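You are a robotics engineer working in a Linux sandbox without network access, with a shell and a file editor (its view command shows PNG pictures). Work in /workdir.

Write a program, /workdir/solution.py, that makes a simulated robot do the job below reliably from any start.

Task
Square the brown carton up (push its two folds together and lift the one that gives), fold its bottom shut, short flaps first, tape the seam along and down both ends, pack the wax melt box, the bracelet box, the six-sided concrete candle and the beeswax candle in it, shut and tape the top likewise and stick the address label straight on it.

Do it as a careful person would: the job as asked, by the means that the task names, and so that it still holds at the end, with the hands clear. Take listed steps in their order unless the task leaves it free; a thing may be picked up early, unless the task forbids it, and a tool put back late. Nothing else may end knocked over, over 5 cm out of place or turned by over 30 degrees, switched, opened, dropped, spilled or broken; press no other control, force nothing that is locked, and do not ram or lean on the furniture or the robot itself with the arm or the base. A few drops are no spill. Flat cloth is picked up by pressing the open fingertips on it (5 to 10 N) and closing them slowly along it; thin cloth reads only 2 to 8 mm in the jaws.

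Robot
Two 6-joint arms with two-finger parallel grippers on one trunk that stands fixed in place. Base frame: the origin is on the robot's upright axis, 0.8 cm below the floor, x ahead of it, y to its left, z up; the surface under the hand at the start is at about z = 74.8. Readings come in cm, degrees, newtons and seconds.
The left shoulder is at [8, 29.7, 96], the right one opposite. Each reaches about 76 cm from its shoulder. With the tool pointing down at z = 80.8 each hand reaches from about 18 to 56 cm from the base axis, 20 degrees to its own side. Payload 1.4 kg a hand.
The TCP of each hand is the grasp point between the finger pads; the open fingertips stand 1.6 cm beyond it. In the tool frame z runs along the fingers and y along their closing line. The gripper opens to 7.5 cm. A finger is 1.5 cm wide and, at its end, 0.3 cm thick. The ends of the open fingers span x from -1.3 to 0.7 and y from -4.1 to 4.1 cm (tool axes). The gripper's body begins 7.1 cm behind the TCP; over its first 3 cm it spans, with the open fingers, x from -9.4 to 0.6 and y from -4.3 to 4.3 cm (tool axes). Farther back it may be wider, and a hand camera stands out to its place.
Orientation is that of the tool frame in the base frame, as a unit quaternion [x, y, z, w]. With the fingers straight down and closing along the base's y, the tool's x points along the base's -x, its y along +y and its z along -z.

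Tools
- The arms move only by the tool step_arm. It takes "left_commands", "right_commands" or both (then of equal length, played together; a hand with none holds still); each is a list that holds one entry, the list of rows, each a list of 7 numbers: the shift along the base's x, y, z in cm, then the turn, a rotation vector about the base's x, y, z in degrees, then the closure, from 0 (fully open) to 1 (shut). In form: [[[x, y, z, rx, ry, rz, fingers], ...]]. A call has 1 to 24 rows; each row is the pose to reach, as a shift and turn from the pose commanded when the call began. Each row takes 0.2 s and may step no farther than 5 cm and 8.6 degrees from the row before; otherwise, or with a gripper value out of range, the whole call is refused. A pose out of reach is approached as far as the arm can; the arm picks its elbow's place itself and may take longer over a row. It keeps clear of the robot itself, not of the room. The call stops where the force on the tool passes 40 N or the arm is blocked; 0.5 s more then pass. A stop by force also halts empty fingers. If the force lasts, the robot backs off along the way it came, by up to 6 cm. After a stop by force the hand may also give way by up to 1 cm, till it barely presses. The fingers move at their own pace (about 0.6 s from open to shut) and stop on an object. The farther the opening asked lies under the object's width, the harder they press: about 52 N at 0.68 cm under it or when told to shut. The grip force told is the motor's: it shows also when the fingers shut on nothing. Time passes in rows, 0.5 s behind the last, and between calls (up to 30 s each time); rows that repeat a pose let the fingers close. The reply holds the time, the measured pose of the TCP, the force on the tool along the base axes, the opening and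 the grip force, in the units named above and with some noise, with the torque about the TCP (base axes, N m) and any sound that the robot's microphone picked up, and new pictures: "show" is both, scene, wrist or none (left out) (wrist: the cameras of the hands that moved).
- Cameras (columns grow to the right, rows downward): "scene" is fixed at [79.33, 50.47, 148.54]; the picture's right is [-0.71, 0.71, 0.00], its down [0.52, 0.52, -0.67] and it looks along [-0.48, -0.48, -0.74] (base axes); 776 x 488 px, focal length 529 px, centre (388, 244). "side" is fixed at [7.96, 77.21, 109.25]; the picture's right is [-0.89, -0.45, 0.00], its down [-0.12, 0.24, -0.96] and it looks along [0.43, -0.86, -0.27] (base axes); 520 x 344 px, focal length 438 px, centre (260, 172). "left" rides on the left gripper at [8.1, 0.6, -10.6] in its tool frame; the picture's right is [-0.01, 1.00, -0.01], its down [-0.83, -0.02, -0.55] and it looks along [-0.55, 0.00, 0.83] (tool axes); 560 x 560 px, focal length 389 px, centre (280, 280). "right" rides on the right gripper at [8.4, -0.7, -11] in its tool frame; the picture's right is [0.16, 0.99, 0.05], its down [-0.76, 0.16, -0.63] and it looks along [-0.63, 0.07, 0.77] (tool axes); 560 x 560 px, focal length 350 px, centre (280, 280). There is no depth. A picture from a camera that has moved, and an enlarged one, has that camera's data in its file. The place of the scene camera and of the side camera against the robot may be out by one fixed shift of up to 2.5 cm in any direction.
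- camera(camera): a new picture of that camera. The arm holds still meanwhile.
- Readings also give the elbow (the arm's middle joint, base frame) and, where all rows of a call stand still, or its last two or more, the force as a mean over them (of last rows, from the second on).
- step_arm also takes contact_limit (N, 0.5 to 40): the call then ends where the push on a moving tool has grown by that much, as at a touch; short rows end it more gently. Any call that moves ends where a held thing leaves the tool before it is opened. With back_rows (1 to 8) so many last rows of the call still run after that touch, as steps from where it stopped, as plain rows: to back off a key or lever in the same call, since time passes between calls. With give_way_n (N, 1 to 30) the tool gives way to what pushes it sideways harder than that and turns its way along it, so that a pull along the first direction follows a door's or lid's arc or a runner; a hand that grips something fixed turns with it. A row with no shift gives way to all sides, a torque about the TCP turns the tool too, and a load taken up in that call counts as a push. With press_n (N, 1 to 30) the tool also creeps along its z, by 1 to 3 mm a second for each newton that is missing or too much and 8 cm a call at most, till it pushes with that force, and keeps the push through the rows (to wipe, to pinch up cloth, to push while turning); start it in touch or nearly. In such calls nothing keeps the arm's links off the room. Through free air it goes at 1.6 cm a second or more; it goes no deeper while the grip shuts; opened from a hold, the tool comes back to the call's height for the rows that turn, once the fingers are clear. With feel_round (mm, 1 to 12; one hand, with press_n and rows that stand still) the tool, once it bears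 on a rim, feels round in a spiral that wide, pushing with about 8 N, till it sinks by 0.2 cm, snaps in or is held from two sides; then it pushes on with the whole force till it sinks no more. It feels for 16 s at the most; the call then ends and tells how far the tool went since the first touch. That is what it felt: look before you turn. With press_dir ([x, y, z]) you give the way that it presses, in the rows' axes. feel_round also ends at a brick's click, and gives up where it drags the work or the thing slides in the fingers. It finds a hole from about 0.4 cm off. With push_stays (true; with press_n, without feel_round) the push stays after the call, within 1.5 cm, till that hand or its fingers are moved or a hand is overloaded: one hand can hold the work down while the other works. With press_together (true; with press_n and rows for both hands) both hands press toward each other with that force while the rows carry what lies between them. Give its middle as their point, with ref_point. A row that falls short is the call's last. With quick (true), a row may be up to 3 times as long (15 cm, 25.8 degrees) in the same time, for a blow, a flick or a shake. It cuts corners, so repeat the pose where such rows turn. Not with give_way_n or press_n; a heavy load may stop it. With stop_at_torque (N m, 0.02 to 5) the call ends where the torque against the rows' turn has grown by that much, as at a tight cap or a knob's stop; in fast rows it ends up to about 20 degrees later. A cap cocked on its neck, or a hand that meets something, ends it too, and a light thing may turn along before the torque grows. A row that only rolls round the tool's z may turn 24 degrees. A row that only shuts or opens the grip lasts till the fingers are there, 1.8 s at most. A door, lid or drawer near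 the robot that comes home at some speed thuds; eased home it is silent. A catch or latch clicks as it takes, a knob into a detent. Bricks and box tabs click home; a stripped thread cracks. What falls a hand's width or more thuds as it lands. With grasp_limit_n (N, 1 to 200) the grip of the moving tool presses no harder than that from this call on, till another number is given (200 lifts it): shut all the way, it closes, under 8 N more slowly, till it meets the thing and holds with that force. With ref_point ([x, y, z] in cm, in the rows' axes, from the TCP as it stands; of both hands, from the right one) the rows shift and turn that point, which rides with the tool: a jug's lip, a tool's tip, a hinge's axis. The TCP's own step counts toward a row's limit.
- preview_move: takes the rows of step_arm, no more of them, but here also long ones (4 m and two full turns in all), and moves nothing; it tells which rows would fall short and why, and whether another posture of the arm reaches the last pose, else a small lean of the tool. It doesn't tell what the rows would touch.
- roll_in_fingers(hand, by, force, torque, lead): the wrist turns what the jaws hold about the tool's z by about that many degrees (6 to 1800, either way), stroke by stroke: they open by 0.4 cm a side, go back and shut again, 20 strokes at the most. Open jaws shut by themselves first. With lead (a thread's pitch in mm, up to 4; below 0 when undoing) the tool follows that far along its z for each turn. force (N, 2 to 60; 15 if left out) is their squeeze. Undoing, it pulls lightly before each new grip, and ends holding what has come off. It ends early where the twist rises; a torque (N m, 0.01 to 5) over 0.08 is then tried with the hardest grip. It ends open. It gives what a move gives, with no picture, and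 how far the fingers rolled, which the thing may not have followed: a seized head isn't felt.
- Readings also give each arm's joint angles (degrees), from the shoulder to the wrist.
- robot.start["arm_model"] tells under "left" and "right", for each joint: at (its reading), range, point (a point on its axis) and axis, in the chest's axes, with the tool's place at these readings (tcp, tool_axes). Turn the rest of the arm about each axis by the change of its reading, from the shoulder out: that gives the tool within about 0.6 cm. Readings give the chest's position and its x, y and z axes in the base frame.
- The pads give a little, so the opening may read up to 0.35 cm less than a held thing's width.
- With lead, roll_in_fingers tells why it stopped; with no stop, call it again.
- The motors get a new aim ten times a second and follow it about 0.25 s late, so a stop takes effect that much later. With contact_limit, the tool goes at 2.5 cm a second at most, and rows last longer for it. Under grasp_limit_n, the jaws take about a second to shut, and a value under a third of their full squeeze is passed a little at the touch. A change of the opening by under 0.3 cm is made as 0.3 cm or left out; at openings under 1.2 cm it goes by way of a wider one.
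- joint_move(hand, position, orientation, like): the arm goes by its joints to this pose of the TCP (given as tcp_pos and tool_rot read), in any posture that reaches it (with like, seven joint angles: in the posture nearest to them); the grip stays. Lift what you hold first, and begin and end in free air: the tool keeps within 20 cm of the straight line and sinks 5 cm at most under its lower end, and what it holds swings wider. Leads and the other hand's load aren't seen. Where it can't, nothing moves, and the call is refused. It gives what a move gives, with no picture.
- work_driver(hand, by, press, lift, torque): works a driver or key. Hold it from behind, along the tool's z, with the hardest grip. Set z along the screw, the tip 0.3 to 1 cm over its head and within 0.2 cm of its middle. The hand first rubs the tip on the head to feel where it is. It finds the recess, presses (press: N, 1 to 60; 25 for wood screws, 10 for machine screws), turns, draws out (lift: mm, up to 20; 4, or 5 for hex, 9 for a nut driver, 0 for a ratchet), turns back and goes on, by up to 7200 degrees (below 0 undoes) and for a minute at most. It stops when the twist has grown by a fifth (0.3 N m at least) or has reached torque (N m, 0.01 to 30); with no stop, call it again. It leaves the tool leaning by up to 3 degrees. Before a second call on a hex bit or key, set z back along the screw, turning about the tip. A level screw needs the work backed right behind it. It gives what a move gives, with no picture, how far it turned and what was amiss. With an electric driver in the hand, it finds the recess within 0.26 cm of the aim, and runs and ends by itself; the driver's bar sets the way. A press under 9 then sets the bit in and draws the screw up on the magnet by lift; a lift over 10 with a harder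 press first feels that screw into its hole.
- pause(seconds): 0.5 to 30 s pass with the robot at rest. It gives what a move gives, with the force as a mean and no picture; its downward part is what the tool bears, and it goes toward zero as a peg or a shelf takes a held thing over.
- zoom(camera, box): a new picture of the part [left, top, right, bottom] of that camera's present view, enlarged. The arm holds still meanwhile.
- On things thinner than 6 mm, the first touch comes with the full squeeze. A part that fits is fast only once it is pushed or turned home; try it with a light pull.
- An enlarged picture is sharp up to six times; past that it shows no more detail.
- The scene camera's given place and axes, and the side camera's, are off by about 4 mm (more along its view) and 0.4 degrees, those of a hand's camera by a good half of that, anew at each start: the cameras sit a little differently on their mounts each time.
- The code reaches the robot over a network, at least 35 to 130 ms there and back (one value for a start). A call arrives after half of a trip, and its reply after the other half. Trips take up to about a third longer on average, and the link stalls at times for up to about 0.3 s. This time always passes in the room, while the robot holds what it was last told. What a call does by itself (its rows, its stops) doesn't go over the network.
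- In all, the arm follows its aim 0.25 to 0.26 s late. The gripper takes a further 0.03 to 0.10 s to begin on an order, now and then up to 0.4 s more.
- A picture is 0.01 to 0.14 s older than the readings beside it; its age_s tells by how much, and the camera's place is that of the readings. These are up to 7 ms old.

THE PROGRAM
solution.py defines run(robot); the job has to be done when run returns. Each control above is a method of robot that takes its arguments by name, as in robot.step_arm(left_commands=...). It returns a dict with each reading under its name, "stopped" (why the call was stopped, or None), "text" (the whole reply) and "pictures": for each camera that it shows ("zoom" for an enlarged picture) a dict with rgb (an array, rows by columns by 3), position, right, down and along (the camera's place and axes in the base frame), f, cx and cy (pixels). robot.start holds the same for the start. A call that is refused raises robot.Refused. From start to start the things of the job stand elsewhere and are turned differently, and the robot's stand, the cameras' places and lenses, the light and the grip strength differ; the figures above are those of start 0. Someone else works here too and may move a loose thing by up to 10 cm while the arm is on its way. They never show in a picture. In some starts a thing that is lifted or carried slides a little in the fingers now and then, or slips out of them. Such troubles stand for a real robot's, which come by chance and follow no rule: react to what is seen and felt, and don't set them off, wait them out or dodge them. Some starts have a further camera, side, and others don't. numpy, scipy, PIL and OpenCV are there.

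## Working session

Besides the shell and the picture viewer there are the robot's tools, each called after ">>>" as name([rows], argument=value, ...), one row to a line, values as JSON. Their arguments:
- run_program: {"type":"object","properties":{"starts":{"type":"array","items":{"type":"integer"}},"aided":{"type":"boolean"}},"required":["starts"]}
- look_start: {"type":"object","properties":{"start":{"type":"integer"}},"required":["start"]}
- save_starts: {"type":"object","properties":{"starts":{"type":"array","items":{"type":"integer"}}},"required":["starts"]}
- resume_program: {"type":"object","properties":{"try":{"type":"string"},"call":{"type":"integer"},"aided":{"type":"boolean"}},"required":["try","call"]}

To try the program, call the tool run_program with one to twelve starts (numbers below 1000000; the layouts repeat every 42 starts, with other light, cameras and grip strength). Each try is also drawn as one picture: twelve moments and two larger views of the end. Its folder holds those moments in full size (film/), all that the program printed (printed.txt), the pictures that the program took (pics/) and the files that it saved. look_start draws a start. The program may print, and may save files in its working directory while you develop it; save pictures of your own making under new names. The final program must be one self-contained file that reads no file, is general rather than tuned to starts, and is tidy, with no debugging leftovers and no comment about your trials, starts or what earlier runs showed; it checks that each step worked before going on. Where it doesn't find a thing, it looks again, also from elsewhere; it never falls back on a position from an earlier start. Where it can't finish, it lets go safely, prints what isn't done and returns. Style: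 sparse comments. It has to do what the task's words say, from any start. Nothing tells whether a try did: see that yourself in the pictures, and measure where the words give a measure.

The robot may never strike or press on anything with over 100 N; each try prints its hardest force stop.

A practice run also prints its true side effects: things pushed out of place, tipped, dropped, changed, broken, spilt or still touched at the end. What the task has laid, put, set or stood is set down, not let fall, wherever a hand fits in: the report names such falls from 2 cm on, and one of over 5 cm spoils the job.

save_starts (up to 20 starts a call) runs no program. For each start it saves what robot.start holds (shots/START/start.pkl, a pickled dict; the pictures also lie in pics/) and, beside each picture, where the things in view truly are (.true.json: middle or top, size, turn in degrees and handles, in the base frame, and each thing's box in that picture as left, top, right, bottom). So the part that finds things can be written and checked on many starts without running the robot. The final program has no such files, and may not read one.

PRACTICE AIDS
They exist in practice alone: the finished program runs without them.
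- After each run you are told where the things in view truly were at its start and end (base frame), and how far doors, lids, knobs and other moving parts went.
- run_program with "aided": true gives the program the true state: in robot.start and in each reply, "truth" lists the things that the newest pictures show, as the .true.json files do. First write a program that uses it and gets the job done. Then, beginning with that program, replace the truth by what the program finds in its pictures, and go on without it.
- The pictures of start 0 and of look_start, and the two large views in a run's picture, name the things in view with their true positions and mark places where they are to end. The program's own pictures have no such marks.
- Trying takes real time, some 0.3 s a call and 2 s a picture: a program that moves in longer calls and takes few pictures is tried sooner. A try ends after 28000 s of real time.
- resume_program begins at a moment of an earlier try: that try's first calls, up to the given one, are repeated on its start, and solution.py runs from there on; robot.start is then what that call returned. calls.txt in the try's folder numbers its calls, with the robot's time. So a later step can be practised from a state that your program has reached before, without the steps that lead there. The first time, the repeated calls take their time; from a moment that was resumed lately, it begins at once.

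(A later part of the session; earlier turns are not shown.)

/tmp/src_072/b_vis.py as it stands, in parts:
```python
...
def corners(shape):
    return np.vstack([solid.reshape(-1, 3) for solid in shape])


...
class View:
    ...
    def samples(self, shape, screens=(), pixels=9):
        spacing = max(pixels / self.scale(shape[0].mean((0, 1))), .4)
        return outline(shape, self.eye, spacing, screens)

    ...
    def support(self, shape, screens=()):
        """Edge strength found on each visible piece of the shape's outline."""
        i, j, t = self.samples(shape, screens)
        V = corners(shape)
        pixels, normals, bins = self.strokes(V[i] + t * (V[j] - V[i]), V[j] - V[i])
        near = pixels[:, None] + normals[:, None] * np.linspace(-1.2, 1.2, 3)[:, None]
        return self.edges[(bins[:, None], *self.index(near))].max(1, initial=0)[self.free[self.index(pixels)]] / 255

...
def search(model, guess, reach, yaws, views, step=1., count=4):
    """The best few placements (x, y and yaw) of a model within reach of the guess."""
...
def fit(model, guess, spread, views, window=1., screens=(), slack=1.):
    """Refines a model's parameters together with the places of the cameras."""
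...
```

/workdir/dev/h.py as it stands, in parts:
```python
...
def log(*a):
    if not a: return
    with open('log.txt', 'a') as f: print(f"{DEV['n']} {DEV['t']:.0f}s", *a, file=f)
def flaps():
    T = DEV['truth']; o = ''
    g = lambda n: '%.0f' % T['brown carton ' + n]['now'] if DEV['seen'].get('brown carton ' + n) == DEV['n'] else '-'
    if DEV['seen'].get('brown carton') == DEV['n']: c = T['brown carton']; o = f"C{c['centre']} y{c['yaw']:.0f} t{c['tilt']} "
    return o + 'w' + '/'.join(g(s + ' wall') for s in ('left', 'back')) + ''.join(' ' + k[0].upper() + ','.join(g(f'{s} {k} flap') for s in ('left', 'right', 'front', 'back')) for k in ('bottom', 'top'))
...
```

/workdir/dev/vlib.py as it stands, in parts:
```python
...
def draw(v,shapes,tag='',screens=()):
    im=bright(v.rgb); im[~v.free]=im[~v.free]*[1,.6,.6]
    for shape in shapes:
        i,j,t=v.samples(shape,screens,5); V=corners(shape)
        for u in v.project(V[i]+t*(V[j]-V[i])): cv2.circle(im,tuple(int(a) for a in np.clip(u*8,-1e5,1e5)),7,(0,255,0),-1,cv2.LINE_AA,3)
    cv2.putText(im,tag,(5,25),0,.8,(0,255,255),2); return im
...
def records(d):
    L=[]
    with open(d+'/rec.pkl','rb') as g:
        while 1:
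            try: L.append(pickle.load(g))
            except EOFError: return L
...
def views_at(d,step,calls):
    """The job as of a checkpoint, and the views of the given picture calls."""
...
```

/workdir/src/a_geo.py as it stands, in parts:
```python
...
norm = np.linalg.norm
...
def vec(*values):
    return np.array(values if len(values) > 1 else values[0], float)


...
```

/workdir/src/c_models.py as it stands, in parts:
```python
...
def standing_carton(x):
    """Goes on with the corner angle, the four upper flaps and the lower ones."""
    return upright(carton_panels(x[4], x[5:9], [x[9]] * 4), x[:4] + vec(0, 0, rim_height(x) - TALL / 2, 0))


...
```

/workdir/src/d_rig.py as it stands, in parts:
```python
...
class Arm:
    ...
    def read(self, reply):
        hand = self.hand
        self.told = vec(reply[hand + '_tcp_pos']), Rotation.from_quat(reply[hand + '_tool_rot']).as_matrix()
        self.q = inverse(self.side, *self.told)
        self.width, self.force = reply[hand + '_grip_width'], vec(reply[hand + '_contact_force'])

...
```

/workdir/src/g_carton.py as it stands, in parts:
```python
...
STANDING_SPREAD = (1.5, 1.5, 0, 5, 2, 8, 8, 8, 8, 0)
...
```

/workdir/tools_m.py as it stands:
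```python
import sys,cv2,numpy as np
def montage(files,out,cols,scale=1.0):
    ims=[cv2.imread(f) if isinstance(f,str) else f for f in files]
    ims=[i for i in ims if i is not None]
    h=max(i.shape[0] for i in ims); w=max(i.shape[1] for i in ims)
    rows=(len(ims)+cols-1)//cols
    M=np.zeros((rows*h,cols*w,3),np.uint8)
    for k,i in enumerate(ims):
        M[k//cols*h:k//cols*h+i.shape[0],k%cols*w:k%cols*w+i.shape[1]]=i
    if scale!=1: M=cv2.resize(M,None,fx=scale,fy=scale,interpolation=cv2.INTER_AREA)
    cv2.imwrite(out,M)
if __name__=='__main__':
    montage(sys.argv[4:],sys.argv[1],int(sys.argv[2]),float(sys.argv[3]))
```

View /tmp/o.png

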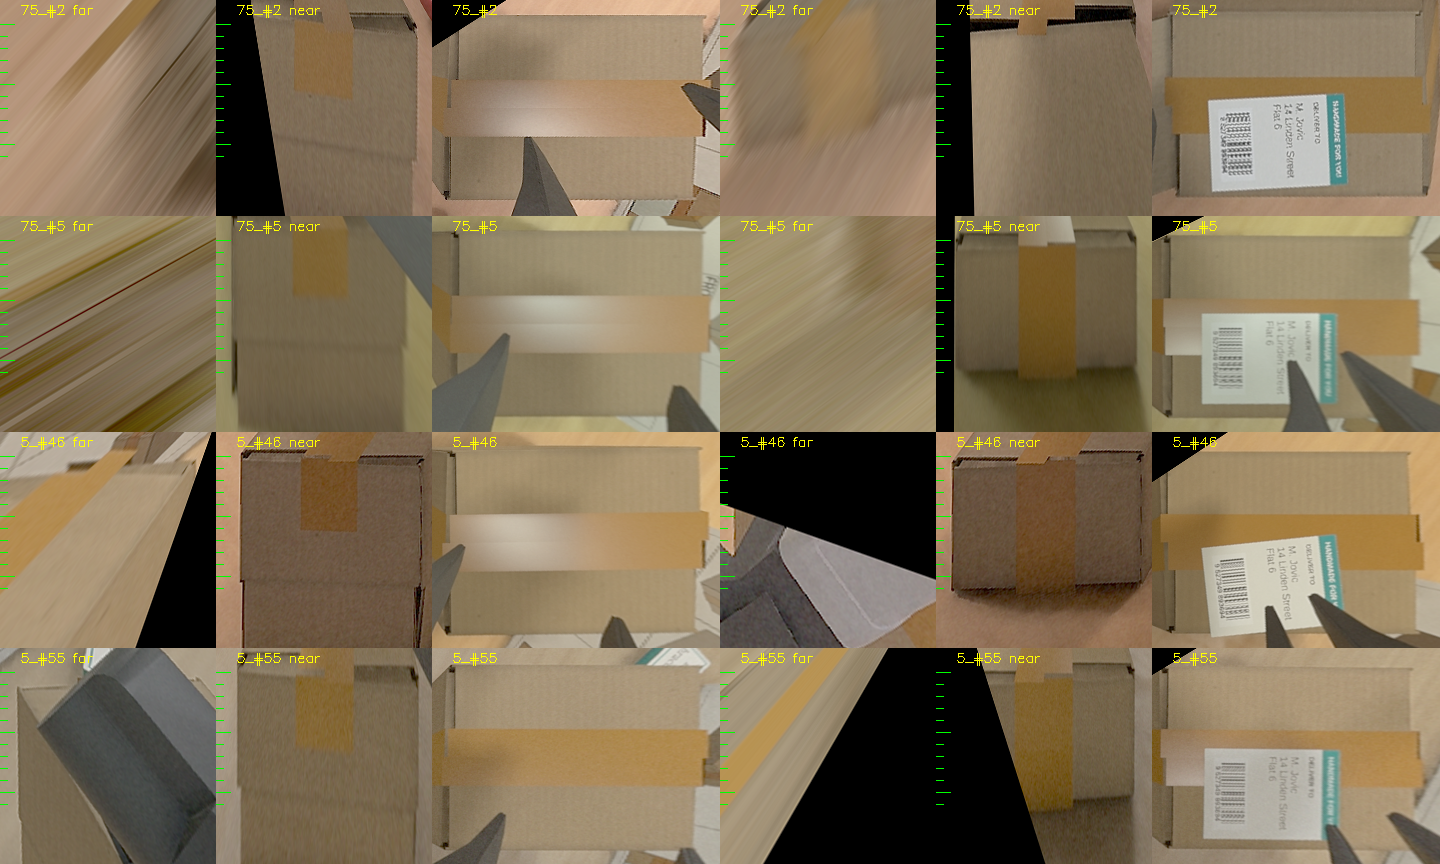

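```bash
cd /workdir; sed -n '1,130p' src/g_carton.py
```

```text
# ---------------------------------------------------------------- the carton

FORK = 2.2
FOOTPRINT = np.stack(grid(np.linspace(-10.5, 10.5, 7), np.linspace(-7.5, 7.5, 5), [0]), -1)
LEFT_FLAP, NEAR_FLAP, RIGHT_FLAP, FAR_FLAP = range(5, 9)
STANDING_SPREAD = (1.5, 1.5, 0, 5, 2, 8, 8, 8, 8, 0)
TAPED_SPREAD = (1.5, 1.5, 0, 5, 0, 0, 0, 0, 0, 0)


def flap_evidence(x, flap, views):
    shape = standing_carton(x)
    return evidence([shape.pop(3 * flap + 1)], views, shape)


def right_fold(corner):
    return vec(LONG / 2 + SHORT * cos(corner), 0, BOARD + SHORT * sin(corner))


def poke_fold(side, opening, out, height, push=0., down=0., tilt=33.):
    """With one fingertip on the table, the other one's edge is as high as that fold's crease."""
    fold = right_fold(FLAT)[0] if side < 0 else -LONG / 2
    return Aim(vec(fold - side * (out + (opening + .6) * cos(tilt)), 0, height), leaning(tilt, 90 - 90 * side, 90),
               closure(opening), vec(side * push, 0, -down), vec(-.3, side * (opening / 2 + .3), 1.6))


def stop_fold(corner, push=0.):
    """The left fingertips at the lying carton's left fold; they yield as its wall leans over."""
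    return poke_fold(1, 0, np.interp(corner, (104, 135), (0, 6)), max(0, corner - 110) / 16, push, 0,
                     np.interp(corner, (45, 95), (33, 48)))


def fork_fold(corner, push=0.):
    """The right fingers as a fork round the lying carton's right fold."""
    fold, seat = right_fold(corner), vec(-.3, 0, np.interp(corner, (40, 90, 135), (.2, 1, 1.5)))
    return Aim(fold, leaning(np.interp(corner, (25, 95, 135), (50, 42, 24)), 180, 90), closure(FORK),
               -push * unit(fold + LONG / 2 * X), seat)


def pinch(hinge, angle=0., grip=None):
    """The right fingers round the middle of a long flap that leans toward +y by the angle."""
    R = turn(-angle * X)
    return Aim(hinge + 5 * R[:, 2], R @ leaning(40, 0, 0), grip, by=ZERO)


def pinch_right_flap(rim, angle=0.):
    return pinch(vec(0, -SHORT / 2 - BOARD / 2, rim), angle)


def pinch_left_flap(rim, angle=0.):
    return pinch(vec(0, SHORT / 2 + BOARD / 2, rim), -angle)


def push_short_flap(side, rim, angle, push, radius, face=1):
    """Closed fingers on the outer (1) or inner (-1) face of the short flap at that side of the crosswise carton."""
    inward = -side * X
    normal = face * (inward * cos(angle) - Z * sin(angle))
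    lean = np.interp(angle, (-60, 0, 110, 160), (.7, .36, .36, -.08)) * (face > 0)
    R = frame(lean * inward - .3 * Y - Z, X)
    point = vec(side * LONG / 2, 1.5, rim) + radius * (inward * sin(angle) + Z * cos(angle)) - .5 * normal
    return Aim(point, R, 1, push * normal, vec(-.4, 0, 1.6))


def span_short_flaps(rim, x, y, z, down=0.):
    """The left fingertips on the far short flap, and the heel of that hand on the near one."""
    return Aim(vec(x, y, rim + z), turn(-5 * X) @ leaning(39, 0, 180), 1, -down * Z, vec(-5.4, 0, -1.8))


def push_left_flap(rim, y, z, down=0., tilt=78., x=-1.5, ahead=0., roll=0.):
    """The left fingers, nearly level and across the carton."""
    return Aim(vec(x, y, rim + z), leaning(tilt, -90, -90) @ spin(roll), 1, vec(ahead, 0, -down))


def back_wall(rim, out, up=0.):
    """The left fingertips keep the carton from sliding their way."""
    return Aim(vec(-3.5, SHORT / 2 + .5 + out, rim - 1.5 + up), leaning(65, -90, -90), .1)


def push_right_flap(rim, y, z, down=0.):
    return Aim(vec(-4.5, y, rim + z), frame(vec(.75, .9, -1), Y), 1, -down * Z)


def hold_right_flap(rim, y, z, down=0.):
    return Aim(vec(-3.3, y, rim + z), leaning(32, 70, 70), 1, -down * Z)


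def on_right_flap(angle, radius):
    """The y and the height of a point on its outer face."""
    return radius * sin(angle) - BOARD * cos(angle) - SHORT / 2, radius * cos(angle) + BOARD * sin(angle)


def press_right_edge(rim, azimuth, angle, push=0.):
    """The underside of the right fingers on the flap's edge."""
    R = leaning(np.interp(angle, (40, 85), (68, 38)), azimuth, azimuth + 205)
    return Aim(vec(4.2, *on_right_flap(angle, FLAP)) + rim * Z, R, 1,
               push * vec(0, np.interp(angle, (20, 45), (.35, .1)), -.9), vec(-3.2, 0, -.9))


class Folder(Handler):
    """Sets the carton up and works its flaps."""

    taped = False

    def choose_site(self, sites, cost, outline, aims, ignore=()):
        """The best site for work on the carton, which there covers the outline."""
        others = self.screens(self.carton, *ignore)
        points = seen_from_base(sites[:, None], Aim(outline, np.eye(3))).point
        cost = cost + 2 * lack(self.inset(points).min(1), 2.5) + lack(clearance(points + Z, 0, others), 3)
        series = {arm: postures(arm, sites, own) for arm, own in aims.items()}
        best, flaw = self.rig.choose(series, cost, 2, opening=2, shape=others, alone=True)
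        log('site', sites[best], 'flaw %.1f cost %.1f' % (flaw, cost[best]), *[margin(q[best]).round() for q in series.values()])
        return sites[best]

    def sites(self, xs, ys, yaws):
        return np.stack(grid(xs, ys, [self.level], yaws), -1)

    def drag_way(self, goal, fraction):
        """Where the flat carton is on its way to the goal: it moves off first and turns later."""
        start = self.carton.x
        yaw = start[3] + wrap(goal[..., 3] - start[3]) * fraction ** 1.5
        a, b = (x[..., :3] + SHORT / 2 * toward(x[..., 3]) for x in (start, goal))
        middle = b + (a - b) * (1 - fraction) ** 1.5
        return np.concatenate([middle - SHORT / 2 * toward(yaw), yaw[..., None]], -1)

    def swept(self, goal, fractions):
        x, y = grid(np.linspace(-LONG / 2, LONG / 2 + SHORT, 15), np.linspace(-1, 1, 11) * (TALL / 2 + FLAP))
        sheet = Aim(np.c_[x, y, 0 * x + 1], np.eye(3))
        return np.concatenate([seen_from_base(self.drag_way(goal, f)[..., None, :], sheet).point for f in fractions], -2)
```

```bash
cd /workdir; sed -n '154,468p' src/g_carton.py
```

```text
    def drag(self):
        """Slides the flat carton under two fingertips to where both hands reach its folds."""
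        for _ in range(8):
            self.find(self.left, self.carton, 36)
            now = self.carton.x[:4]
            off = wrap(self.goal - now)
            if norm(off[:2]) < 2.2 and abs(off[3]) < 5:
                return
            way = [self.drag_way(self.goal, f) for f in np.linspace(0, min(1, 50 / (abs(off[3]) + 1)) ** .67, 5)]
            back = spin(-(now[3] + way[-1][3]) / 2)
            nearer = np.interp((now[:3] + SHORT / 2 * toward(now[3]))[0], (42, 52), (0, 4))
            aims = {}
            for arm in self.rig.arms:
                point = SHORT / 2 * X + back @ vec(-nearer, 10 * arm.side, 1.2)
                tilt = np.arange(8, 36, 3)
                R = back @ leaning(tilt, -30 * arm.side, 0)
                q = np.concatenate([postures(arm, site, [Aim(point, R)]) for site in way], 1)
                aims[arm] = Aim(point, R[np.argmin(lack(margin(q).min(1), 10) + tilt / 20)], 1)
                self.go(arm, now, above(aims[arm], 5))
            self.play(now, {arm: [above(aim, .7)] for arm, aim in aims.items()}, 2)
            pressing = dict(press_n=4, press_dir=[0, 0, -1])
            self.rig.move({arm: [arm.order] for arm in aims}, rest=6, **pressing)
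            paths = {}
            for arm, aim in aims.items():
                along = [seen_from_base(site, above(aim, .7)) for site in way]
                paths[arm] = [arm.to(b.point + 1.6 * unit(b.point - a.point), b.R) for a, b in zip(along, along[1:])]
            self.rig.move(paths, .7, **pressing)
            self.play(way[-1], {arm: [above(aim, 7)] for arm, aim in aims.items()}, 2)
            self.carton.x[:4] = way[-1]
            self.rig.stand_by(self.right)
        raise Failed('the flat carton does not slide into place')

    def break_open(self, attempt):
        """Pushes the flat carton's folds together at their creases and lifts the right one as it gives."""
        site, arms = self.carton.x, self.rig.arms
        openings, push = {self.left: 0, self.right: (1.1, .8, 1.45)[attempt % 3]}, min(24 + 3 * attempt, 31)
        tops = dict.fromkeys(arms, 0)

        def both(out, lift, *forces):
            return {arm: [poke_fold(arm.side, openings[arm], out, tops[arm] + lift[arm is self.right], *forces)]
                    for arm in arms}

        def arc(*stages):
            paths = {arm: [] for arm in arms}
            for corner, force in stages:
                fold = right_fold(corner)
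                (left,), (right,) = both(0, (0, 0), force, force * fold[2] / 30).values()
                paths[self.left].append(left)
                paths[self.right].append(right._replace(point=right.point + fold - right_fold(FLAT)))
            self.play(site, paths, .9, rest=2)

        for arm, (aim,) in both(1.3, (3, 3)).items():
            self.go(arm, site, aim)
        touching = both(1.3, (-.7, -.7))
        self.play(site, touching, rest=2)
        tops = {arm: arm.point(aim.by)[2] - self.level for arm, (aim,) in touching.items()}
        log('tops', vec([*tops.values()]))
        self.play(site, both(1.3, (.1, .1)))
        self.play(site, both(0, (0, 0), 9, 1.5), .5)
        self.play(site, both(0, (0, 1.5), 11, 1))
        span = norm(self.left.point() - self.right.point())
        self.play(site, both(0, (0, 1.5), push, 1), .6, rest=2)
        arc((14, .7 * push), (24, 11), (36, 9))
        log('shrink', span - norm(self.left.point() - self.right.point()))
        if span - norm(self.left.point() - self.right.point()) > 1:
            arc((50, 6), (70, 4))
            self.rig.wait(3)
            arc((55, 2), (40, 0), (30, -3))
            site[4] = 40
        else:
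            arc((8, 6), (FLAT, 0))
        self.rig.move({arm: [arm.shifted(up * Z - 3 * arm.side * toward(site[3])) for up in (1, 5)] for arm in arms}, 1.5)

    def bend_over(self, furthest, seconds):
        """Leads the right fold on past square and holds it there, since the card springs back."""
        site = self.carton.x
        corner = site[4]
        self.go(self.left, site, above(stop_fold(corner), 0, 4))
        self.go(self.right, site, above(fork_fold(corner), 0, 4)._replace(grip=closure(3.5)))
        stages = [(corner, 0), *((angle, 4) for angle in np.linspace(corner, 100, 6)),
                  *((angle, 2) for angle in np.linspace(105, furthest, 4))]
        self.play(site, {self.left: [stop_fold(*stage) for stage in stages],
                         self.right: [fork_fold(*stage) for stage in stages]}, .8)
        self.rig.wait(seconds)
        self.play(site, {self.left: [above(stop_fold(furthest), 1, 3)] * 3,
                         self.right: [fork_fold(115), fork_fold(100), above(fork_fold(90), 0, 5)]})
        site[4] = 88

    def watch_angle(self, slack, *angles):
        """Measures the place of the lying or tumbling carton and its angle, trying the likelier ones first."""
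        carton = self.carton
        views = [self.rig.look(arm, carton.middle, 36, 45) for arm in self.rig.arms] + [self.rig.scene(carton.middle, 24)]
        best = Fit(0, None, None)
        for options, yaws in zip((*angles, np.hstack(angles)), (*[range(-18, 19, 6)] * 2, range(-90, 90, 9))):
            guesses = [x for angle in np.unique(options)
                       for x in search(carton.model, np.r_[carton.x[:4], angle], 13, yaws, views, 1.5, 1)]
            found = best_fit(carton.model, guesses, (1.5, 1.5, 0, 5, slack), views, window=1.5)
            log('tube', round(found.evidence, 2), found.x, miss(carton, found.x), flaps())
            best = max(best, found, key=lambda found: found.evidence)
            if best.evidence > SURE:
                break
        if best.evidence < .35:
            raise Failed('the carton is not where it was left')
        carton.x = best.x

    def watch_tube(self):
        self.watch_angle(8, np.maximum(self.carton.x[4] + vec(-10, 0, 10), FLAT), np.arange(FLAT, 110, 10))

    def square(self):
        carton, furthest, seconds = self.carton, 132, 15
        for attempt in range(8):
            if carton.x[4] < 18:
                self.drag()
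                self.break_open(attempt)
            elif carton.x[4] < 86 - attempt / 2:
                if carton.x[4] > 70:
                    furthest, seconds = 137, 30
                self.bend_over(furthest, seconds)
            else:
                return
            self.watch_tube()
        raise Failed('the carton does not stay square')

    @staticmethod
    def tube_pinch(corner):
        """The way onto the near flap of the lying carton's upper wall, seen from the carton turned round."""
        hinge = vec(-SHORT * cos(corner), TALL / 2, SHORT * sin(corner) + .5)
        return [above(pinch(hinge - 2 * Z, 60, 0), 0, 5.5), pinch(hinge - Z, 65, 0), pinch(hinge + Z, 70)]

    def crosswise_site(self, rim):
        sites = self.sites(np.arange(38, 50), np.arange(-6, 7), range(65, 96, 5))
        aims = {arm: [push_short_flap(arm.side, rim, angle, 0, 5.5) for angle in (-30, 45, 150)] for arm in self.rig.arms}
        aims[self.right] += [pinch_right_flap(rim), above(pinch_right_flap(rim), 5)]
        cost = norm((sites - vec(41, 0, self.level, 90)) / vec(8, 8, 1, 25), axis=1)
        return self.choose_site(sites, cost, FOOTPRINT, aims)

    def stand(self):
        """Lifts the tube by a bottom flap and stands it crosswise, bottom up."""
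        carton, arm = self.carton, self.right
        self.rig.stand_by(self.left)
        site, (near, onto, level) = carton.x[:4] + vec(0, 0, 0, 180), self.tube_pinch(carton.x[4])
        goal, standing = self.crosswise_site(TALL + FLAP), pinch_right_flap(TALL + FLAP)
        self.go(arm, site, near)
        self.play(site, {arm: [onto]}, 1.5)
        self.rig.grip(arm, .7, 20)
        self.play(site, {arm: [level]})
        self.take(arm, carton, (.15, .7), 20)
        hinge = level.point - 5 * vec(0, sin(70), cos(70))
        way = [seen_from_base(site, pinch(hinge + up * Z, angle)) for up, angle in ((7, 60), (10, 40))]
        way += [seen_from_base(goal, aim) for aim in (pinch(vec(0, -4.7, TALL + FLAP + 6), 20), above(standing, 3))]
        self.play(np.zeros(4), {arm: way}, 2, swing=5, rest=2)
        self.play(goal, {arm: [standing]}, .5)
        carton.model, carton.x = standing_carton, np.r_[goal, 90, np.zeros(5)]
        self.release(carton, goal, 4.5)
        self.play(goal, {arm: [above(standing, 1, 6)]}, 2)

    def watch(self, *arms):
        """Measures the standing carton's place and flaps."""
        carton, rig = self.carton, self.rig
        target, best = carton.x[:3] + rim_height(carton.x) * Z, Fit(0, None, None)
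        views = [rig.look(arm, target, 32, 50) for arm in arms] + [rig.scene(carton.middle, 22)]
        loose, spread, enough = ((), TAPED_SPREAD, .32) if self.taped else (range(4), STANDING_SPREAD, .4)
        for reach, yaws in ((0, ()), (14, range(-24, 25, 6)), (21, range(-90, 90, 8))):
            guesses = search(standing_carton, carton.x, reach, yaws, views, 1.5, 3) if reach else [carton.x]
            _, x, places = best_fit(standing_carton, guesses, spread, views, window=1.5)
            for view, place in zip(views, places):
                view.eye, view.R = place
            for flap in loose:
                options = [np.r_[x[:5 + flap], angle, x[6 + flap:]] for angle in np.r_[x[5 + flap], -72:110:5]]
                x = max(options, key=lambda x: flap_evidence(x, flap, views) - abs(x - carton.x)[5 + flap] / 700)
            found = fit(standing_carton, x, spread, views, .6)
            log('watch', round(found.evidence, 2), found.x.round(1), miss(carton, found.x), flaps())
            best = max(best, found, key=lambda found: found.evidence)
            if best.evidence > enough + .07:
                break
        if best.evidence < enough:
            raise Failed('the carton is not standing as it should')
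        carton.x = best.x
        return views

    def bend_short_flaps(self, furthest, seconds):
        carton, arms = self.carton, self.rig.arms
        rim, paths = rim_height(carton.x) - BOARD, {}
        for arm, flap in zip(arms, (FAR_FLAP, NEAR_FLAP)):
            angle, push = carton.x[flap], partial(push_short_flap, arm.side, rim)
            self.go(arm, carton.x, push(angle - 25, 0, 9.5))
            paths[arm] = [push(angle - 14, 0, 6.5)] + [push(a, min(6, (a - angle) / 12), np.interp(a, (40, 110), (5.5, 4.3)))
                                                       for a in np.linspace(angle, furthest, 9)]
        self.play(carton.x, paths, .8)
        self.rig.wait(seconds)
        back = ((.8 * furthest, 3, 4.3), (.57 * furthest, 0, 4.5), (25, 0, 8))
        self.play(carton.x, {arm: [push_short_flap(arm.side, rim, *stage) for stage in back] for arm in arms})
        carton.x[[NEAR_FLAP, FAR_FLAP]] = .61 * furthest
        self.watch(*arms)
        return carton.x[[NEAR_FLAP, FAR_FLAP]].min()

    def fold_short_flaps(self):
        """Bends them far past level, so that they stay level when let go."""
        self.watch(*self.rig.arms)
        self.clear_long_flaps()
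        if not any(self.bend_short_flaps(*bend) > 82 for bend in ((148, 8), (158, 12), (168, 20))):
            raise Failed('the short flaps do not stay folded')

    def carry(self, goal):
        """Moves the standing carton by its right flap."""
        carton, arm = self.carton, self.right
        for attempt in range(4):
            off = wrap(goal - carton.x[:4])
            if norm(off[:2]) < 1.5 + attempt / 4 and abs(off[3]) < 5 + attempt:
                return
            grasp = pinch_right_flap(rim_height(carton.x), carton.x[RIGHT_FLAP])
            self.rig.stand_by(self.left)
            self.go(arm, carton.x, above(grasp, 3, 4)._replace(grip=closure(5)))
            self.play(carton.x, {arm: [grasp]}, 2)
            self.take(arm, carton, (.15, .7), 30)
            way = [seen_from_base(carton.x[:4] + f * off, above(grasp, .5)) for f in np.linspace(0, 1, 8)]
            self.play(np.zeros(4), {arm: [*way, seen_from_base(goal, grasp)]}, 1.2, swing=4, rest=2)
            self.settle(arm, goal, grasp, .8)
            self.rig.move({arm: [Order(*arm.told, None)]}, 1)
            self.release(carton, goal, 4)
            self.rig.move({arm: [arm.shifted(3 * Z - 4 * arm.order.R[:, 2])]})
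            self.watch(*self.rig.arms)
        raise Failed('the carton does not get to its place')

    def crease_long_flap(self, flap, furthest):
        """Breaks the stiff crease in the fingers, since a push would slide the light carton away."""
        site, arm = self.carton.x, self.right
        pinched = partial(pinch_left_flap if flap == LEFT_FLAP else pinch_right_flap, rim_height(site))
        self.rig.stand_by(self.left)
        self.go(arm, site, above(pinched(site[flap]), 3, 4)._replace(grip=closure(5)))
        self.play(site, {arm: [pinched(site[flap])]}, 2)
        self.rig.grip(arm, 1, 40)
        bending = [pinched(angle)._replace(force=-7 * Z) for angle in np.linspace(site[flap], furthest, 4)]
        site[flap] = furthest - 21 * np.sign(furthest)
        self.play(site, {arm: [*bending, pinched(site[flap])]}, swing=3)
        self.rig.grip(arm, closure(4))
        self.play(site, {arm: [above(pinched(site[flap]), 2, 5)]}, 2)

    def clear_long_flaps(self):
        """A long flap that leans in at all would jam the short ones."""
        for flap in (LEFT_FLAP, RIGHT_FLAP):
            for furthest in (-28, -36):
                if self.carton.x[flap] > 1.5 * (1 - self.rig.attempt):
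                    self.crease_long_flap(flap, furthest)
                    self.watch(*self.rig.arms)

    def plough_right_flap(self, rim):
        """The left hand meanwhile backs the light carton."""
        site, left, right = self.carton.x, self.left, self.right
        push, hold = partial(push_right_flap, rim), partial(hold_right_flap, rim)
        self.go(left, site, back_wall(rim, 2.5))
        self.play(site, {left: [back_wall(rim, -.3)]})
        self.go(right, site, push(-10.8, 5.8))
        self.play(site, {right: [push(-8, 5.8), push(-4.3, 5.2, 1)]}, .7)
        self.play(site, {right: [push(.4, 4.8), push(-.1, 2.5, 2), push(-1.6, .6, 7), push(-3.4, .6, 12)]}, .8)
        self.play(site, {left: [back_wall(rim, 3.5, 1)]}, 2)
        self.play(site, {right: [push(-4.4, 1, 1), hold(-4.8, 1, 1), hold(-3.6, .3, 17)]})

    def trap_short_flaps(self, rim):
        """The left hand holds both springy short flaps down until the right long flap leans over them."""
        site, left, right = self.carton.x, self.left, self.right
        span, start = partial(span_short_flaps, rim), site[RIGHT_FLAP]
        press = max((partial(press_right_edge, rim, azimuth) for azimuth in range(46, 77, 2)),
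                    key=lambda aim: min(margin(postures(right, site, [aim(start), aim(40), aim(88)])).min(), 14))
        self.rig.stand_by(right)
        self.go(left, site, span(.3, 1.8, 9))
        self.play(site, {left: [span(.3, 1.8, 3.5), span(-.2, 1.8, 1.2, 3), span(-1.3, 1.8, -.4, 8)]}, .8, rest=3)
        self.go(right, site, above(press(start), 2.5))
        self.play(site, {right: [press(start), *(press(angle, 7.5) for angle in np.linspace(start, max(start, 27), 4))]}, .7)
        self.play(site, {left: [span(-1.8, 2.4, 1), span(-4, 2.8, 5), span(-5.5, 3.5, 10), span(-5, 10, 11)]}, 1.5)
        self.play(site, {right: [press(angle, 5.5) for angle in (45, 60, 75, 88)]}, .7)
        self.rig.wait(5)
        self.play(site, {right: [press(75, 3), press(62, 1), press(50), above(press(48), 4)]})
        site[[NEAR_FLAP, RIGHT_FLAP, FAR_FLAP]] = 86, 48, 86
        self.watch(left, right)
        if self.carton.x[RIGHT_FLAP] < 30:
            raise Failed('the long flap does not get over the short ones')

    def lower_right_flap(self, rim):
        """Follows the leaning flap's arc, since a finger that slides on it drags the carton along."""
        site, hold = self.carton.x, partial(hold_right_flap, rim)
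        arc = [hold(*on_right_flap(angle, 3.9), down) for angle, down in np.linspace((site[RIGHT_FLAP], 0), (90, 17), 5)]
        self.go(self.right, site, above(arc[0], 0, 4))
        self.play(site, {self.right: arc}, .7)

    def fold_left_flap(self, rim):
        """The right hand meanwhile keeps its flap and the carton down."""
        carton, left, right = self.carton, self.left, self.right
        site, push, hold = carton.x, partial(push_left_flap, rim), partial(hold_right_flap, rim)
        site[[NEAR_FLAP, RIGHT_FLAP, FAR_FLAP]] = 90
        self.watch(left)
        self.go(left, carton.x, push(11, 6.4, 0, 62))
        self.play(carton.x, {left: [push(8, 6.4, 0, 62), push(4.5, 6.3, 0, 66), push(1.5, 6), push(0, 5), push(-1.6, 3.5),
                                    push(-2.4, .6, 3), push(-2.4, -.1, 14)]}, .7)
        self.play(site, {right: [hold(-3.6, .6), hold(-4.4, 3), push_right_flap(rim, -7.6, 10)]}, 1.5)
        self.play(carton.x, {left: [push(-2.4, -.1, 14, roll=28)]})
        carton.x[LEFT_FLAP] = 90

    def fold_long_flaps(self):
        """Ends with the left fingers across both flaps."""
        carton = self.carton
        rim = rim_height(carton.x) + .1
        if carton.x[RIGHT_FLAP] < 30:
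            self.carry(self.taping_site(rim))
        if carton.x[[NEAR_FLAP, FAR_FLAP]].min() < 78 and carton.x[RIGHT_FLAP] < 30:
            self.trap_short_flaps(rim)
        elif carton.x[[LEFT_FLAP, RIGHT_FLAP]].max() < 18:
            self.crease_long_flap(LEFT_FLAP, 48)
        (self.plough_right_flap if carton.x[RIGHT_FLAP] < 30 else self.lower_right_flap)(rim)
        self.fold_left_flap(rim)
        self.seat = carton.x
        self.watch(self.right)
        moved = wrap(carton.x - self.seat)
        if carton.x[[LEFT_FLAP, RIGHT_FLAP]].min() < 78 or norm(moved[:2]) > 3 or abs(moved[3]) > 10:
            raise Failed('the long flaps are not shut')
```

```bash
cd /workdir; sed -n '/^def views_at/,$p' dev/vlib.py; cat > /tmp/a.py <<'E'
exec(open('/workdir/dev/vlib.py').read())
d='/workdir/runs/075_start2'
ims=[]
for calls,x in (((425,427,428),vec(46.9,6.7,73.8,63,92.3,1,-66,3.8,-64.6,90)),((448,450,451),vec(46.1,4.4,73.8,68.8,92,.8,-66,-2.2,54.8,90))):
    j,V=views_at(d,10,calls)
    ims+=[cv2.resize(draw(v,[standing_carton(x)]),(480,420)) for v in V]
    for a in (-66,-30,0,30,60,72,81,90):
        y=x.copy(); y[6]=a; sh=standing_carton(y); f=[sh.pop(4)]
        print(a,[(len(s),round(float(s.mean()),2) if len(s) else 0) for s in (v.support(f,sh) for v in V)])
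cv2.imwrite('/tmp/o.png',np.vstack([np.hstack(ims[:3]),np.hstack(ims[3:])]))
E
python3 /tmp/a.py
```

```text
def views_at(d,step,calls):
    """The job as of a checkpoint, and the views of the given picture calls."""
    j=job_at(d,step); V=[]; R=records(d)
    for c in calls:
        for n,tool,k,x in R:
            if n<c:
                for a in j.rig.arms:
                    if a.hand+'_tcp_pos' in x: a.read(x)
        j.rig.robot.L=[x for x in R if x[0]>=c]; n,tool,k,x=j.rig.robot.L[0]
        V.append(j.rig.scene(vec(45,0,80),20) if tool=='zoom' else j.rig.view(getattr(j,k['camera'])))
    return j,V
-66 [(49, 0.68), (116, 0.41), (25, 0.77)]
-30 [(68, 0.32), (127, 0.27), (24, 0.23)]
0 [(64, 0.31), (104, 0.2), (8, 0.5)]
30 [(81, 0.12), (85, 0.26), (16, 0.3)]
60 [(74, 0.09), (61, 0.51), (40, 0.15)]
72 [(70, 0.11), (90, 0.53), (39, 0.13)]
81 [(49, 0.31), (90, 0.44), (38, 0.18)]
90 [(68, 0.55), (93, 0.36), (36, 0.18)]
-66 [(30, 0.36), (59, 0.52), (0, 0)]
-30 [(25, 0.41), (103, 0.26), (0, 0)]
0 [(41, 0.56), (82, 0.21), (0, 0)]
30 [(47, 0.29), (94, 0.16), (0, 0)]
60 [(51, 0.23), (75, 0.15), (6, 0.27)]
72 [(47, 0.32), (59, 0.26), (8, 0.25)]
81 [(44, 0.35), (56, 0.41), (2, 0.0)]
90 [(42, 0.43), (78, 0.6), (0, 0)]
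```

View /tmp/o.png

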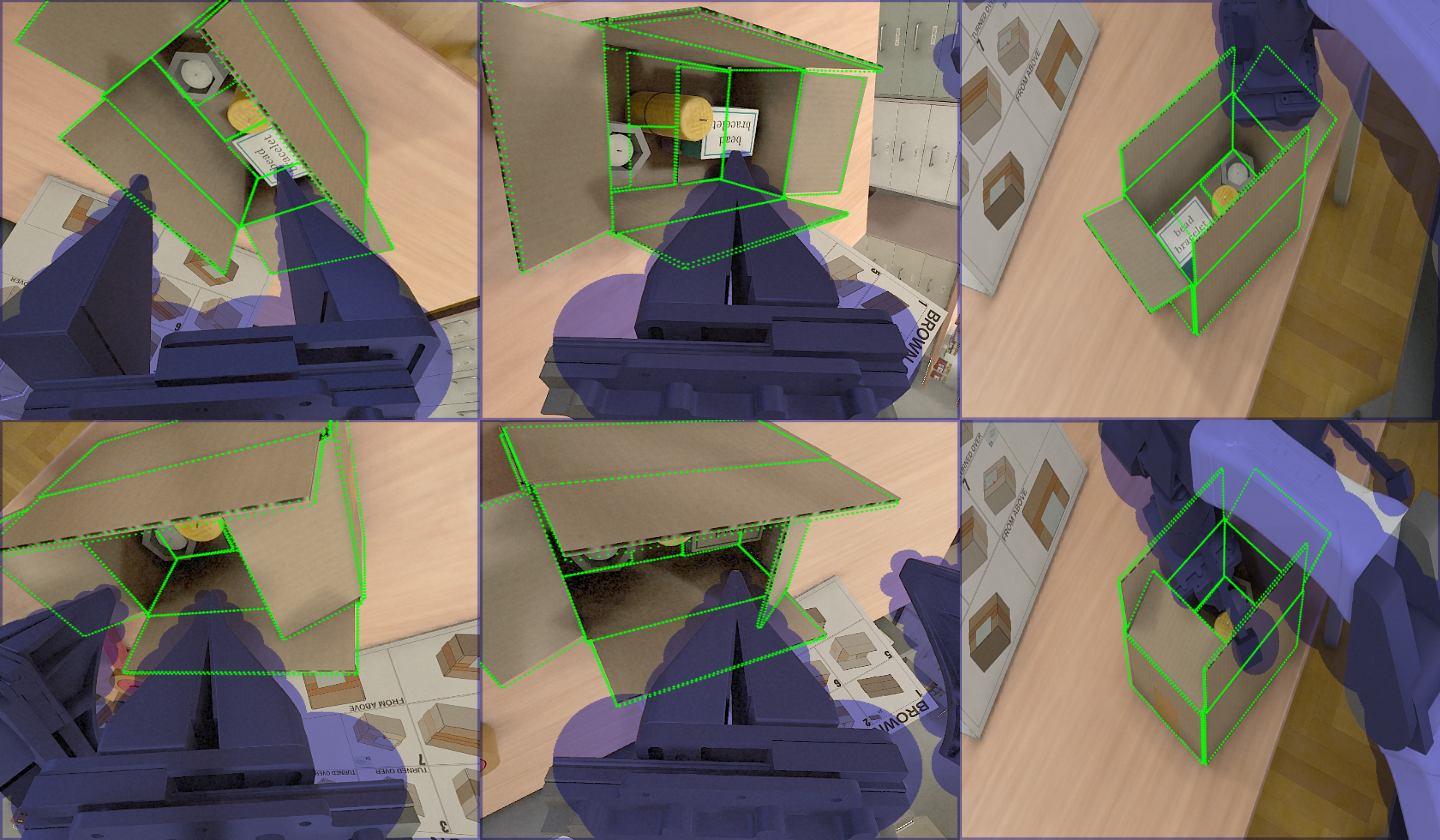

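```bash
cd /workdir; grep -n "def flaps" -A16 dev/h.py | cut -c1-200; cat > /tmp/b.py <<'E'
import glob,re,sys
tot=0
for f in sorted(glob.glob('/workdir/runs/%s*/log.txt'%sys.argv[1])):
    step=0; prev=''
    for l in open(f):
        l=re.sub(r' +',' ',l)
        m=re.search(r'== (\d+)',l)
        if m: step=int(m[1])
        m=re.search(r'^ ?(\d+) .*watch ([\d.]+) \[(.*?)\].* B(\S+) T(\S+)',l)
        if not m: continue
        x=[float(a) for a in m[3].split()]; t=(m[4] if step<8 else m[5]).split(','); tot+=1
        bad=[]
        for est,tr in (((x[6],x[8]),t[:2]),((x[5],x[7]),t[2:])):
            e=min(max([abs(a-float(b)) for a,b in zip(o,tr) if b!='-'] or [0]) for o in (est,est[::-1]))
            if e>9: bad.append((est,tr))
        if bad: print(f.split('/')[-2],step,m[1],m[2],bad)
print(tot)
E
cp /tmp/b.py dev/flap.py; python3 dev/flap.py '07[345]'
```

```text
11:def flaps():
12-    T = DEV['truth']; o = ''
13-    g = lambda n: '%.0f' % T['brown carton ' + n]['now'] if DEV['seen'].get('brown carton ' + n) == DEV['n'] else '-'
14-    if DEV['seen'].get('brown carton') == DEV['n']: c = T['brown carton']; o = f"C{c['centre']} y{c['yaw']:.0f} t{c['tilt']} "
15-    return o + 'w' + '/'.join(g(s + ' wall') for s in ('left', 'back')) + ''.join(' ' + k[0].upper() + ','.join(g(f'{s} {k} flap') for s in ('left', 'right', 'front', 'back')) for k in ('bottom', '
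16-def miss(thing, x):
17-    n = {'concrete candle': 'six-sided concrete candle', 'tape gun': 'red tape gun', 'label': 'address label', 'carton': 'brown carton'}.get(thing.name, thing.name)
18-    t = DEV['truth'].get(n)
19-    if not t: return ''
20-    old = '' if DEV['seen'][n] == DEV['n'] else '(old)'
21-    c = vec(t['centre']); mine = corners(thing.model(x)[:1]).mean(0) if hasattr(thing, 'nominal') else x[:3]
22-    if thing.name == 'carton': mine = min((thing.model(x)[k].mean((0, 1)) for k in (0, 6)), key=lambda m: norm(m - c))
23-    return f"ERR{old}{(mine - c).round(1)} {wrap(x[3] - t['yaw'], 30 if 'candle' in n else 90):.0f}" + (f" k{x[6] * thing.nominal[2] / t['size'][2]:.2f}" if hasattr(thing, 'nominal') else '')
24-def roller_state(j, grasp):
25-    if not DEV['truth']: return ()
26-    x = j.carton.x; S = spin(x[3]); o = x[:3] + (rim_height(x) + BOARD) * Z; G = j.right.pose()[1] @ grasp.R.T
27-    g = DEV['truth']['red tape gun']; hv = vec(g['handles'][0]) - g['centre']; p = 191 - np.degrees(np.arctan2(hv[2], -np.hypot(*hv[:2])))
073_start0 5 172 0.57 [((98.9, 111.1), ['96', '94'])]
073_start0 7 242 0.63 [((2.3, 0.2), ['93', '-']), ((-0.0, 0.5), ['90', '90'])]
073_start1 7 255 0.63 [((1.2, -0.3), ['91', '-']), ((0.6, -1.3), ['90', '90'])]
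073_start10 7 291 0.6 [((1.2, 0.4), ['90', '-']), ((-0.0, 0.1), ['90', '-'])]
073_start10 11 452 0.6 [((35.3, 93.9), ['90', '90'])]
073_start10 11 460 0.56 [((43.5, 90.3), ['90', '90'])]
073_start11 5 225 0.57 [((95.4, 106.4), ['95', '96'])]
073_start11 7 293 0.62 [((1.6, -0.3), ['93', '-']), ((0.6, -0.5), ['90', '90'])]
073_start11 11 476 0.59 [((93.5, 104.8), ['90', '90'])]
073_start2 5 192 0.54 [((93.4, 105.3), ['92', '92']), ((19.6, 104.3), ['20', '90'])]
073_start2 5 200 0.55 [((93.9, 114.8), ['95', '95'])]
073_start2 7 270 0.59 [((1.5, 0.5), ['94', '-']), ((0.4, 2.1), ['90', '90'])]
073_start5 5 190 0.51 [((73.0, 84.3), ['92', '94'])]
073_start5 7 267 0.61 [((1.3, -0.4), ['91', '-']), ((0.8, -0.1), ['90', '-'])]
073_start5 11 437 0.53 [((64.4, 46.5), ['62', '84'])]
073_start6 5 175 0.55 [((77.8, 84.3), ['94', '96'])]
073_start6 5 183 0.54 [((94.7, 112.4), ['98', '96'])]
073_start6 7 252 0.62 [((1.6, 0.7), ['94', '-']), ((1.1, 0.5), ['-', '91'])]
073_start8 5 219 0.35 [((34.8, 107.7), ['92', '93'])]
073_start8 5 219 0.34 [((92.0, 109.2), ['92', '93'])]
073_start8 5 227 0.32 [((31.8, 88.0), ['93', '97'])]
073_start8 5 227 0.32 [((88.6, 42.3), ['93', '97'])]
073_start8 5 233 0.38 [((36.8, 86.6), ['89', '94'])]
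073_start8 5 233 0.38 [((24.2, 101.8), ['89', '94'])]
073_start8 5 233 0.38 [((24.1, 87.2), ['89', '94'])]
073_start8 5 238 0.34 [((25.3, 82.4), ['91', '94']), ((31.9, 92.2), ['53', '90'])]
073_start8 5 238 0.33 [((25.3, 81.8), ['91', '94']), ((41.1, 92.2), ['53', '90'])]
073_start8 5 238 0.37 [((80.5, 52.2), ['91', '94']), ((32.7, 109.5), ['53', '90'])]
073_start8 5 254 0.15 [((92.4, 54.8), ['91', '94']), ((30.5, 108.2), ['53', '54'])]
073_start8 5 254 0.29 [((95.2, 53.6), ['91', '94']), ((36.3, 93.8), ['53', '54'])]
073_start8 5 254 0.33 [((85.3, 50.4), ['91', '94']), ((55.0, 74.1), ['53', '54'])]
073_start8 5 259 0.14 [((93.1, 41.4), ['91', '94']), ((34.3, 108.3), ['53', '54'])]
073_start8 5 259 0.26 [((101.5, 53.8), ['91', '94']), ((26.1, 89.1), ['53', '54'])]
073_start8 5 259 0.34 [((96.9, 55.2), ['91', '94']), ((53.9, 105.9), ['53', '54'])]
074_start0 5 202 0.57 [((89.2, 106.6), ['91', '95'])]
074_start0 7 273 0.62 [((1.7, 0.5), ['90', '-']), ((-0.2, 0.5), ['-', '90'])]
074_start0 9 369 0.25 [((-62.4, -16.6), ['-63', '-65']), ((43.9, -1.7), ['1', '1'])]
074_start2 5 181 0.56 [((75.4, 84.2), ['92', '93'])]
074_start2 5 189 0.57 [((89.7, 107.7), ['95', '93'])]
074_start2 7 258 0.27 [((-12.2, 0.2), ['93', '92']), ((2.0, -2.6), ['90', '90'])]
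074_start2 7 258 0.36 [((4.3, -3.3), ['93', '92']), ((-0.5, -3.0), ['90', '90'])]
074_start2 7 258 0.4 [((3.9, -3.0), ['93', '92']), ((-1.4, -1.5), ['90', '90'])]
074_start2 8 270 0.25 [((26.6, -12.7), ['-', '-0']), ((30.1, 11.3), ['2', '-1'])]
074_start2 8 281 0.2 [((44.2, -19.3), ['-', '-0']), ((-17.5, 9.6), ['2', '-1'])]
074_start2 8 286 0.25 [((30.0, -33.7), ['-', '-0'])]
074_start20 7 278 0.61 [((1.4, 0.4), ['90', '-']), ((0.9, -0.8), ['90', '-'])]
074_start21 5 270 0.55 [((95.6, 110.9), ['92', '92'])]
074_start21 7 341 0.59 [((2.6, 0.3), ['90', '-']), ((1.5, 0.7), ['90', '-'])]
074_start21 11 535 0.51 [((75.3, 91.1), ['90', '90'])]
074_start22 7 274 0.62 [((1.2, -0.4), ['92', '-']), ((0.5, -1.1), ['-', '90'])]
074_start22 11 458 0.53 [((101.6, 94.1), ['90', '90'])]
074_start23 5 221 0.55 [((73.5, 106.0), ['94', '94'])]
074_start23 7 292 0.61 [((1.4, -0.1), ['91', '-']), ((1.0, 1.6), ['90', '90'])]
074_start23 9 367 0.61 [((22.7, 0.8), ['0', '2'])]
074_start23 11 483 0.52 [((41.4, 42.0), ['90', '90'])]
074_start5 5 215 0.51 [((110.5, 51.6), ['95', '97'])]
074_start5 7 286 0.23 [((0.5, -2.6), ['-', '93']), ((1.9, 7.8), ['90', '90'])]
074_start5 7 286 0.34 [((-3.0, -35.1), ['-', '93']), ((34.2, 3.7), ['90', '90'])]
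074_start5 7 286 0.32 [((-3.4, -36.5), ['-', '93']), ((14.7, 3.1), ['90', '90'])]
074_start5 8 298 0.34 [((0.4, -15.2), ['1', '1']), ((33.6, -2.0), ['0', '-0'])]
074_start5 8 298 0.32 [((0.4, -16.3), ['1', '1']), ((36.8, -18.1), ['0', '-0'])]
074_start5 8 298 0.34 [((2.5, -10.2), ['1', '1']), ((18.2, 1.1), ['0', '-0'])]
074_start5 8 313 0.22 [((9.8, -47.6), ['-', '26']), ((28.5, 38.2), ['0', '0'])]
074_start5 8 313 0.27 [((7.8, -12.2), ['-', '26']), ((37.3, -19.1), ['0', '0'])]
074_start5 8 313 0.27 [((7.1, 3.1), ['-', '26']), ((36.3, -18.8), ['0', '0'])]
074_start5 8 318 0.24 [((7.0, -19.8), ['-', '26']), ((32.9, -1.8), ['0', '0'])]
074_start5 8 318 0.33 [((10.2, 2.7), ['-', '26']), ((39.9, 69.7), ['0', '0'])]
074_start5 8 318 0.3 [((9.6, 2.4), ['-', '26']), ((39.5, -3.4), ['0', '0'])]
074_start5 8 323 0.22 [((13.1, -39.6), ['-', '26']), ((23.2, -5.9), ['0', '0'])]
074_start5 8 323 0.3 [((9.1, 4.5), ['-', '26']), ((31.9, -15.1), ['0', '0'])]
074_start5 8 323 0.3 [((9.1, 5.5), ['-', '26']), ((31.2, -14.4), ['0', '0'])]
074_start8 5 215 0.53 [((113.9, 96.6), ['97', '96'])]
074_start8 7 285 0.57 [((2.4, -0.7), ['95', '-']), ((0.1, -0.8), ['91', '-'])]
074_start8 11 455 0.54 [((95.5, 105.6), ['90', '90'])]
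075_start2 5 177 0.59 [((87.9, 83.7), ['93', '94'])]
075_start2 5 185 0.49 [((87.3, 46.2), ['90', '94'])]
075_start2 9 398 0.58 [((80.1, -64.3), ['-66', '-64'])]
075_start2 9 410 0.64 [((83.0, -65.9), ['-66', '-64'])]
075_start2 10 428 0.57 [((81.3, -64.6), ['-66', '-64'])]
075_start2 10 440 0.57 [((81.3, -65.2), ['-66', '-64'])]
075_start2 10 451 0.52 [((72.8, 54.8), ['-66', '54'])]
075_start2 11 465 0.55 [((71.8, 53.8), ['-66', '54'])]
075_start2 11 479 0.55 [((99.8, 88.3), ['-66', '89'])]
075_start2 11 485 0.58 [((109.6, 87.7), ['-66', '90'])]
075_start2 11 493 0.57 [((99.7, 99.4), ['-66', '90'])]
075_start2 12 549 0.46 [((90.0, 90.0), ['-66', '90'])]
075_start2 13 562 0.49 [((90.0, 90.0), ['-66', '90'])]
075_start2 13 579 0.45 [((90.0, 90.0), ['-66', '90'])]
075_start2 14 585 0.45 [((90.0, 90.0), ['-66', '90'])]
075_start45 5 267 0.59 [((113.1, 92.8), ['96', '94'])]
075_start46 5 241 0.51 [((113.3, 84.1), ['93', '94'])]
075_start46 11 505 0.57 [((102.4, 95.0), ['90', '90'])]
075_start48 5 212 0.54 [((102.1, 111.3), ['93', '90'])]
075_start48 11 511 0.53 [((99.9, 96.8), ['90', '90'])]
075_start49 5 245 0.55 [((113.9, 90.5), ['96', '96'])]
075_start49 11 502 0.61 [((-7.5, 109.7), ['-8', '90'])]
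075_start5 5 178 0.52 [((78.7, 108.6), ['92', '93'])]
075_start5 11 506 0.5 [((93.1, 103.1), ['90', '90'])]
075_start5 11 514 0.53 [((101.6, 85.6), ['90', '90'])]
075_start56 5 191 0.56 [((19.6, 100.9), ['20', '90'])]
075_start56 5 199 0.55 [((86.4, 51.0), ['94', '93'])]
075_start56 9 337 0.6 [((2.2, -22.0), ['0', '0'])]
075_start56 11 442 0.6 [((7.2, 109.4), ['90', '90'])]
075_start56 11 451 0.53 [((11.8, 86.5), ['90', '90'])]
561
```

```bash
cd /workdir; sed -n '/def samples/,/def rough_support/p' src/b_vis.py; cat > /tmp/a.py <<'E'
exec(open('/workdir/dev/vlib.py').read())
import re
from multiprocessing import Pool
A=np.arange(-72,110,5)
def work(d):
    R=records(d); step=0; out=[]
    for l in open(d+'/log.txt'):
        l=re.sub(r' +',' ',l)
        m=re.search(r'== (\d+)',l)
        if m: step=int(m[1])
        m=re.search(r'^ ?(\d+) .*watch ([\d.]+) \[(.*?)\].* B(\S+) T(\S+)',l)
        if not m or step not in (4,5,8,10,11) or float(m[2])<.45: continue
        n=int(m[1]); x=vec([float(a) for a in m[3].split()])
        if d.endswith('075_start2') and step>=10: x[6]=-66
        calls=[r[0] for r in R if n-5<=r[0]<=n and r[1] in('camera','zoom')][-3:]
        j,V=views_at(d,step,calls)
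        _,x,places=fit(standing_carton,x,STANDING_SPREAD,V,.8)
        for v,p in zip(V,places): v.eye,v.R=p
        for flap in range(4):
            if flap%2 and x[7]>30: continue
            P=[]
            for a in np.r_[x[5+flap],A]:
                y=x.copy(); y[5+flap]=a; sh=standing_carton(y); f=[sh.pop(3*flap+1)]; C=corners(f)
                S=[]
                for v in V:
                    i,k,t=v.samples(f,sh); s=v.support(f,sh)
                    assert len(s)==len(i)
                    pts=C[i]+t*(C[k]-C[i]); y0=y.copy(); y0[5+flap]+=1; C2=corners([standing_carton(y0)[3*flap+1]])
                    r=norm(C2[i]+t*(C2[k]-C2[i])-pts,axis=1)*57.3
                    S.append(np.c_[s,r,0*r+len(S)])
                P.append(np.vstack(S))
            out.append((d[-8:],step,n,flap,x[5+flap],P))
    return out
with Pool(4) as p: O=sum(p.map(work,sorted(glob.glob('/workdir/runs/075*'))),[])
pickle.dump(O,open('/tmp/flaps.pkl','wb')); print(len(O))
E
time python3 /tmp/a.py
```

```text
    def samples(self, shape, screens=(), pixels=9):
        spacing = max(pixels / self.scale(shape[0].mean((0, 1))), .4)
        return outline(shape, self.eye, spacing, screens)

    def rough_support(self, shape, shifts, step):multiprocessing.pool.RemoteTraceback: 
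"""
Traceback (most recent call last):
  File "/tmp/a.py", line 27, in work
    assert len(s)==len(i)
           ^^^^^^^^^^^^^^
AssertionError
"""

The above exception was the direct cause of the following exception:

Traceback (most recent call last):
  File "/tmp/a.py", line 34, in <module>
    with Pool(4) as p: O=sum(p.map(work,sorted(glob.glob('/workdir/runs/075*'))),[])
                             ~~~~~^^^^^^^^^^^^^^^^^^^^^^^^^^^^^^^^^^^^^^^^^^^^^^
AssertionError

real	0m4.379s
user	0m7.243s
sys	0m0.798s
```

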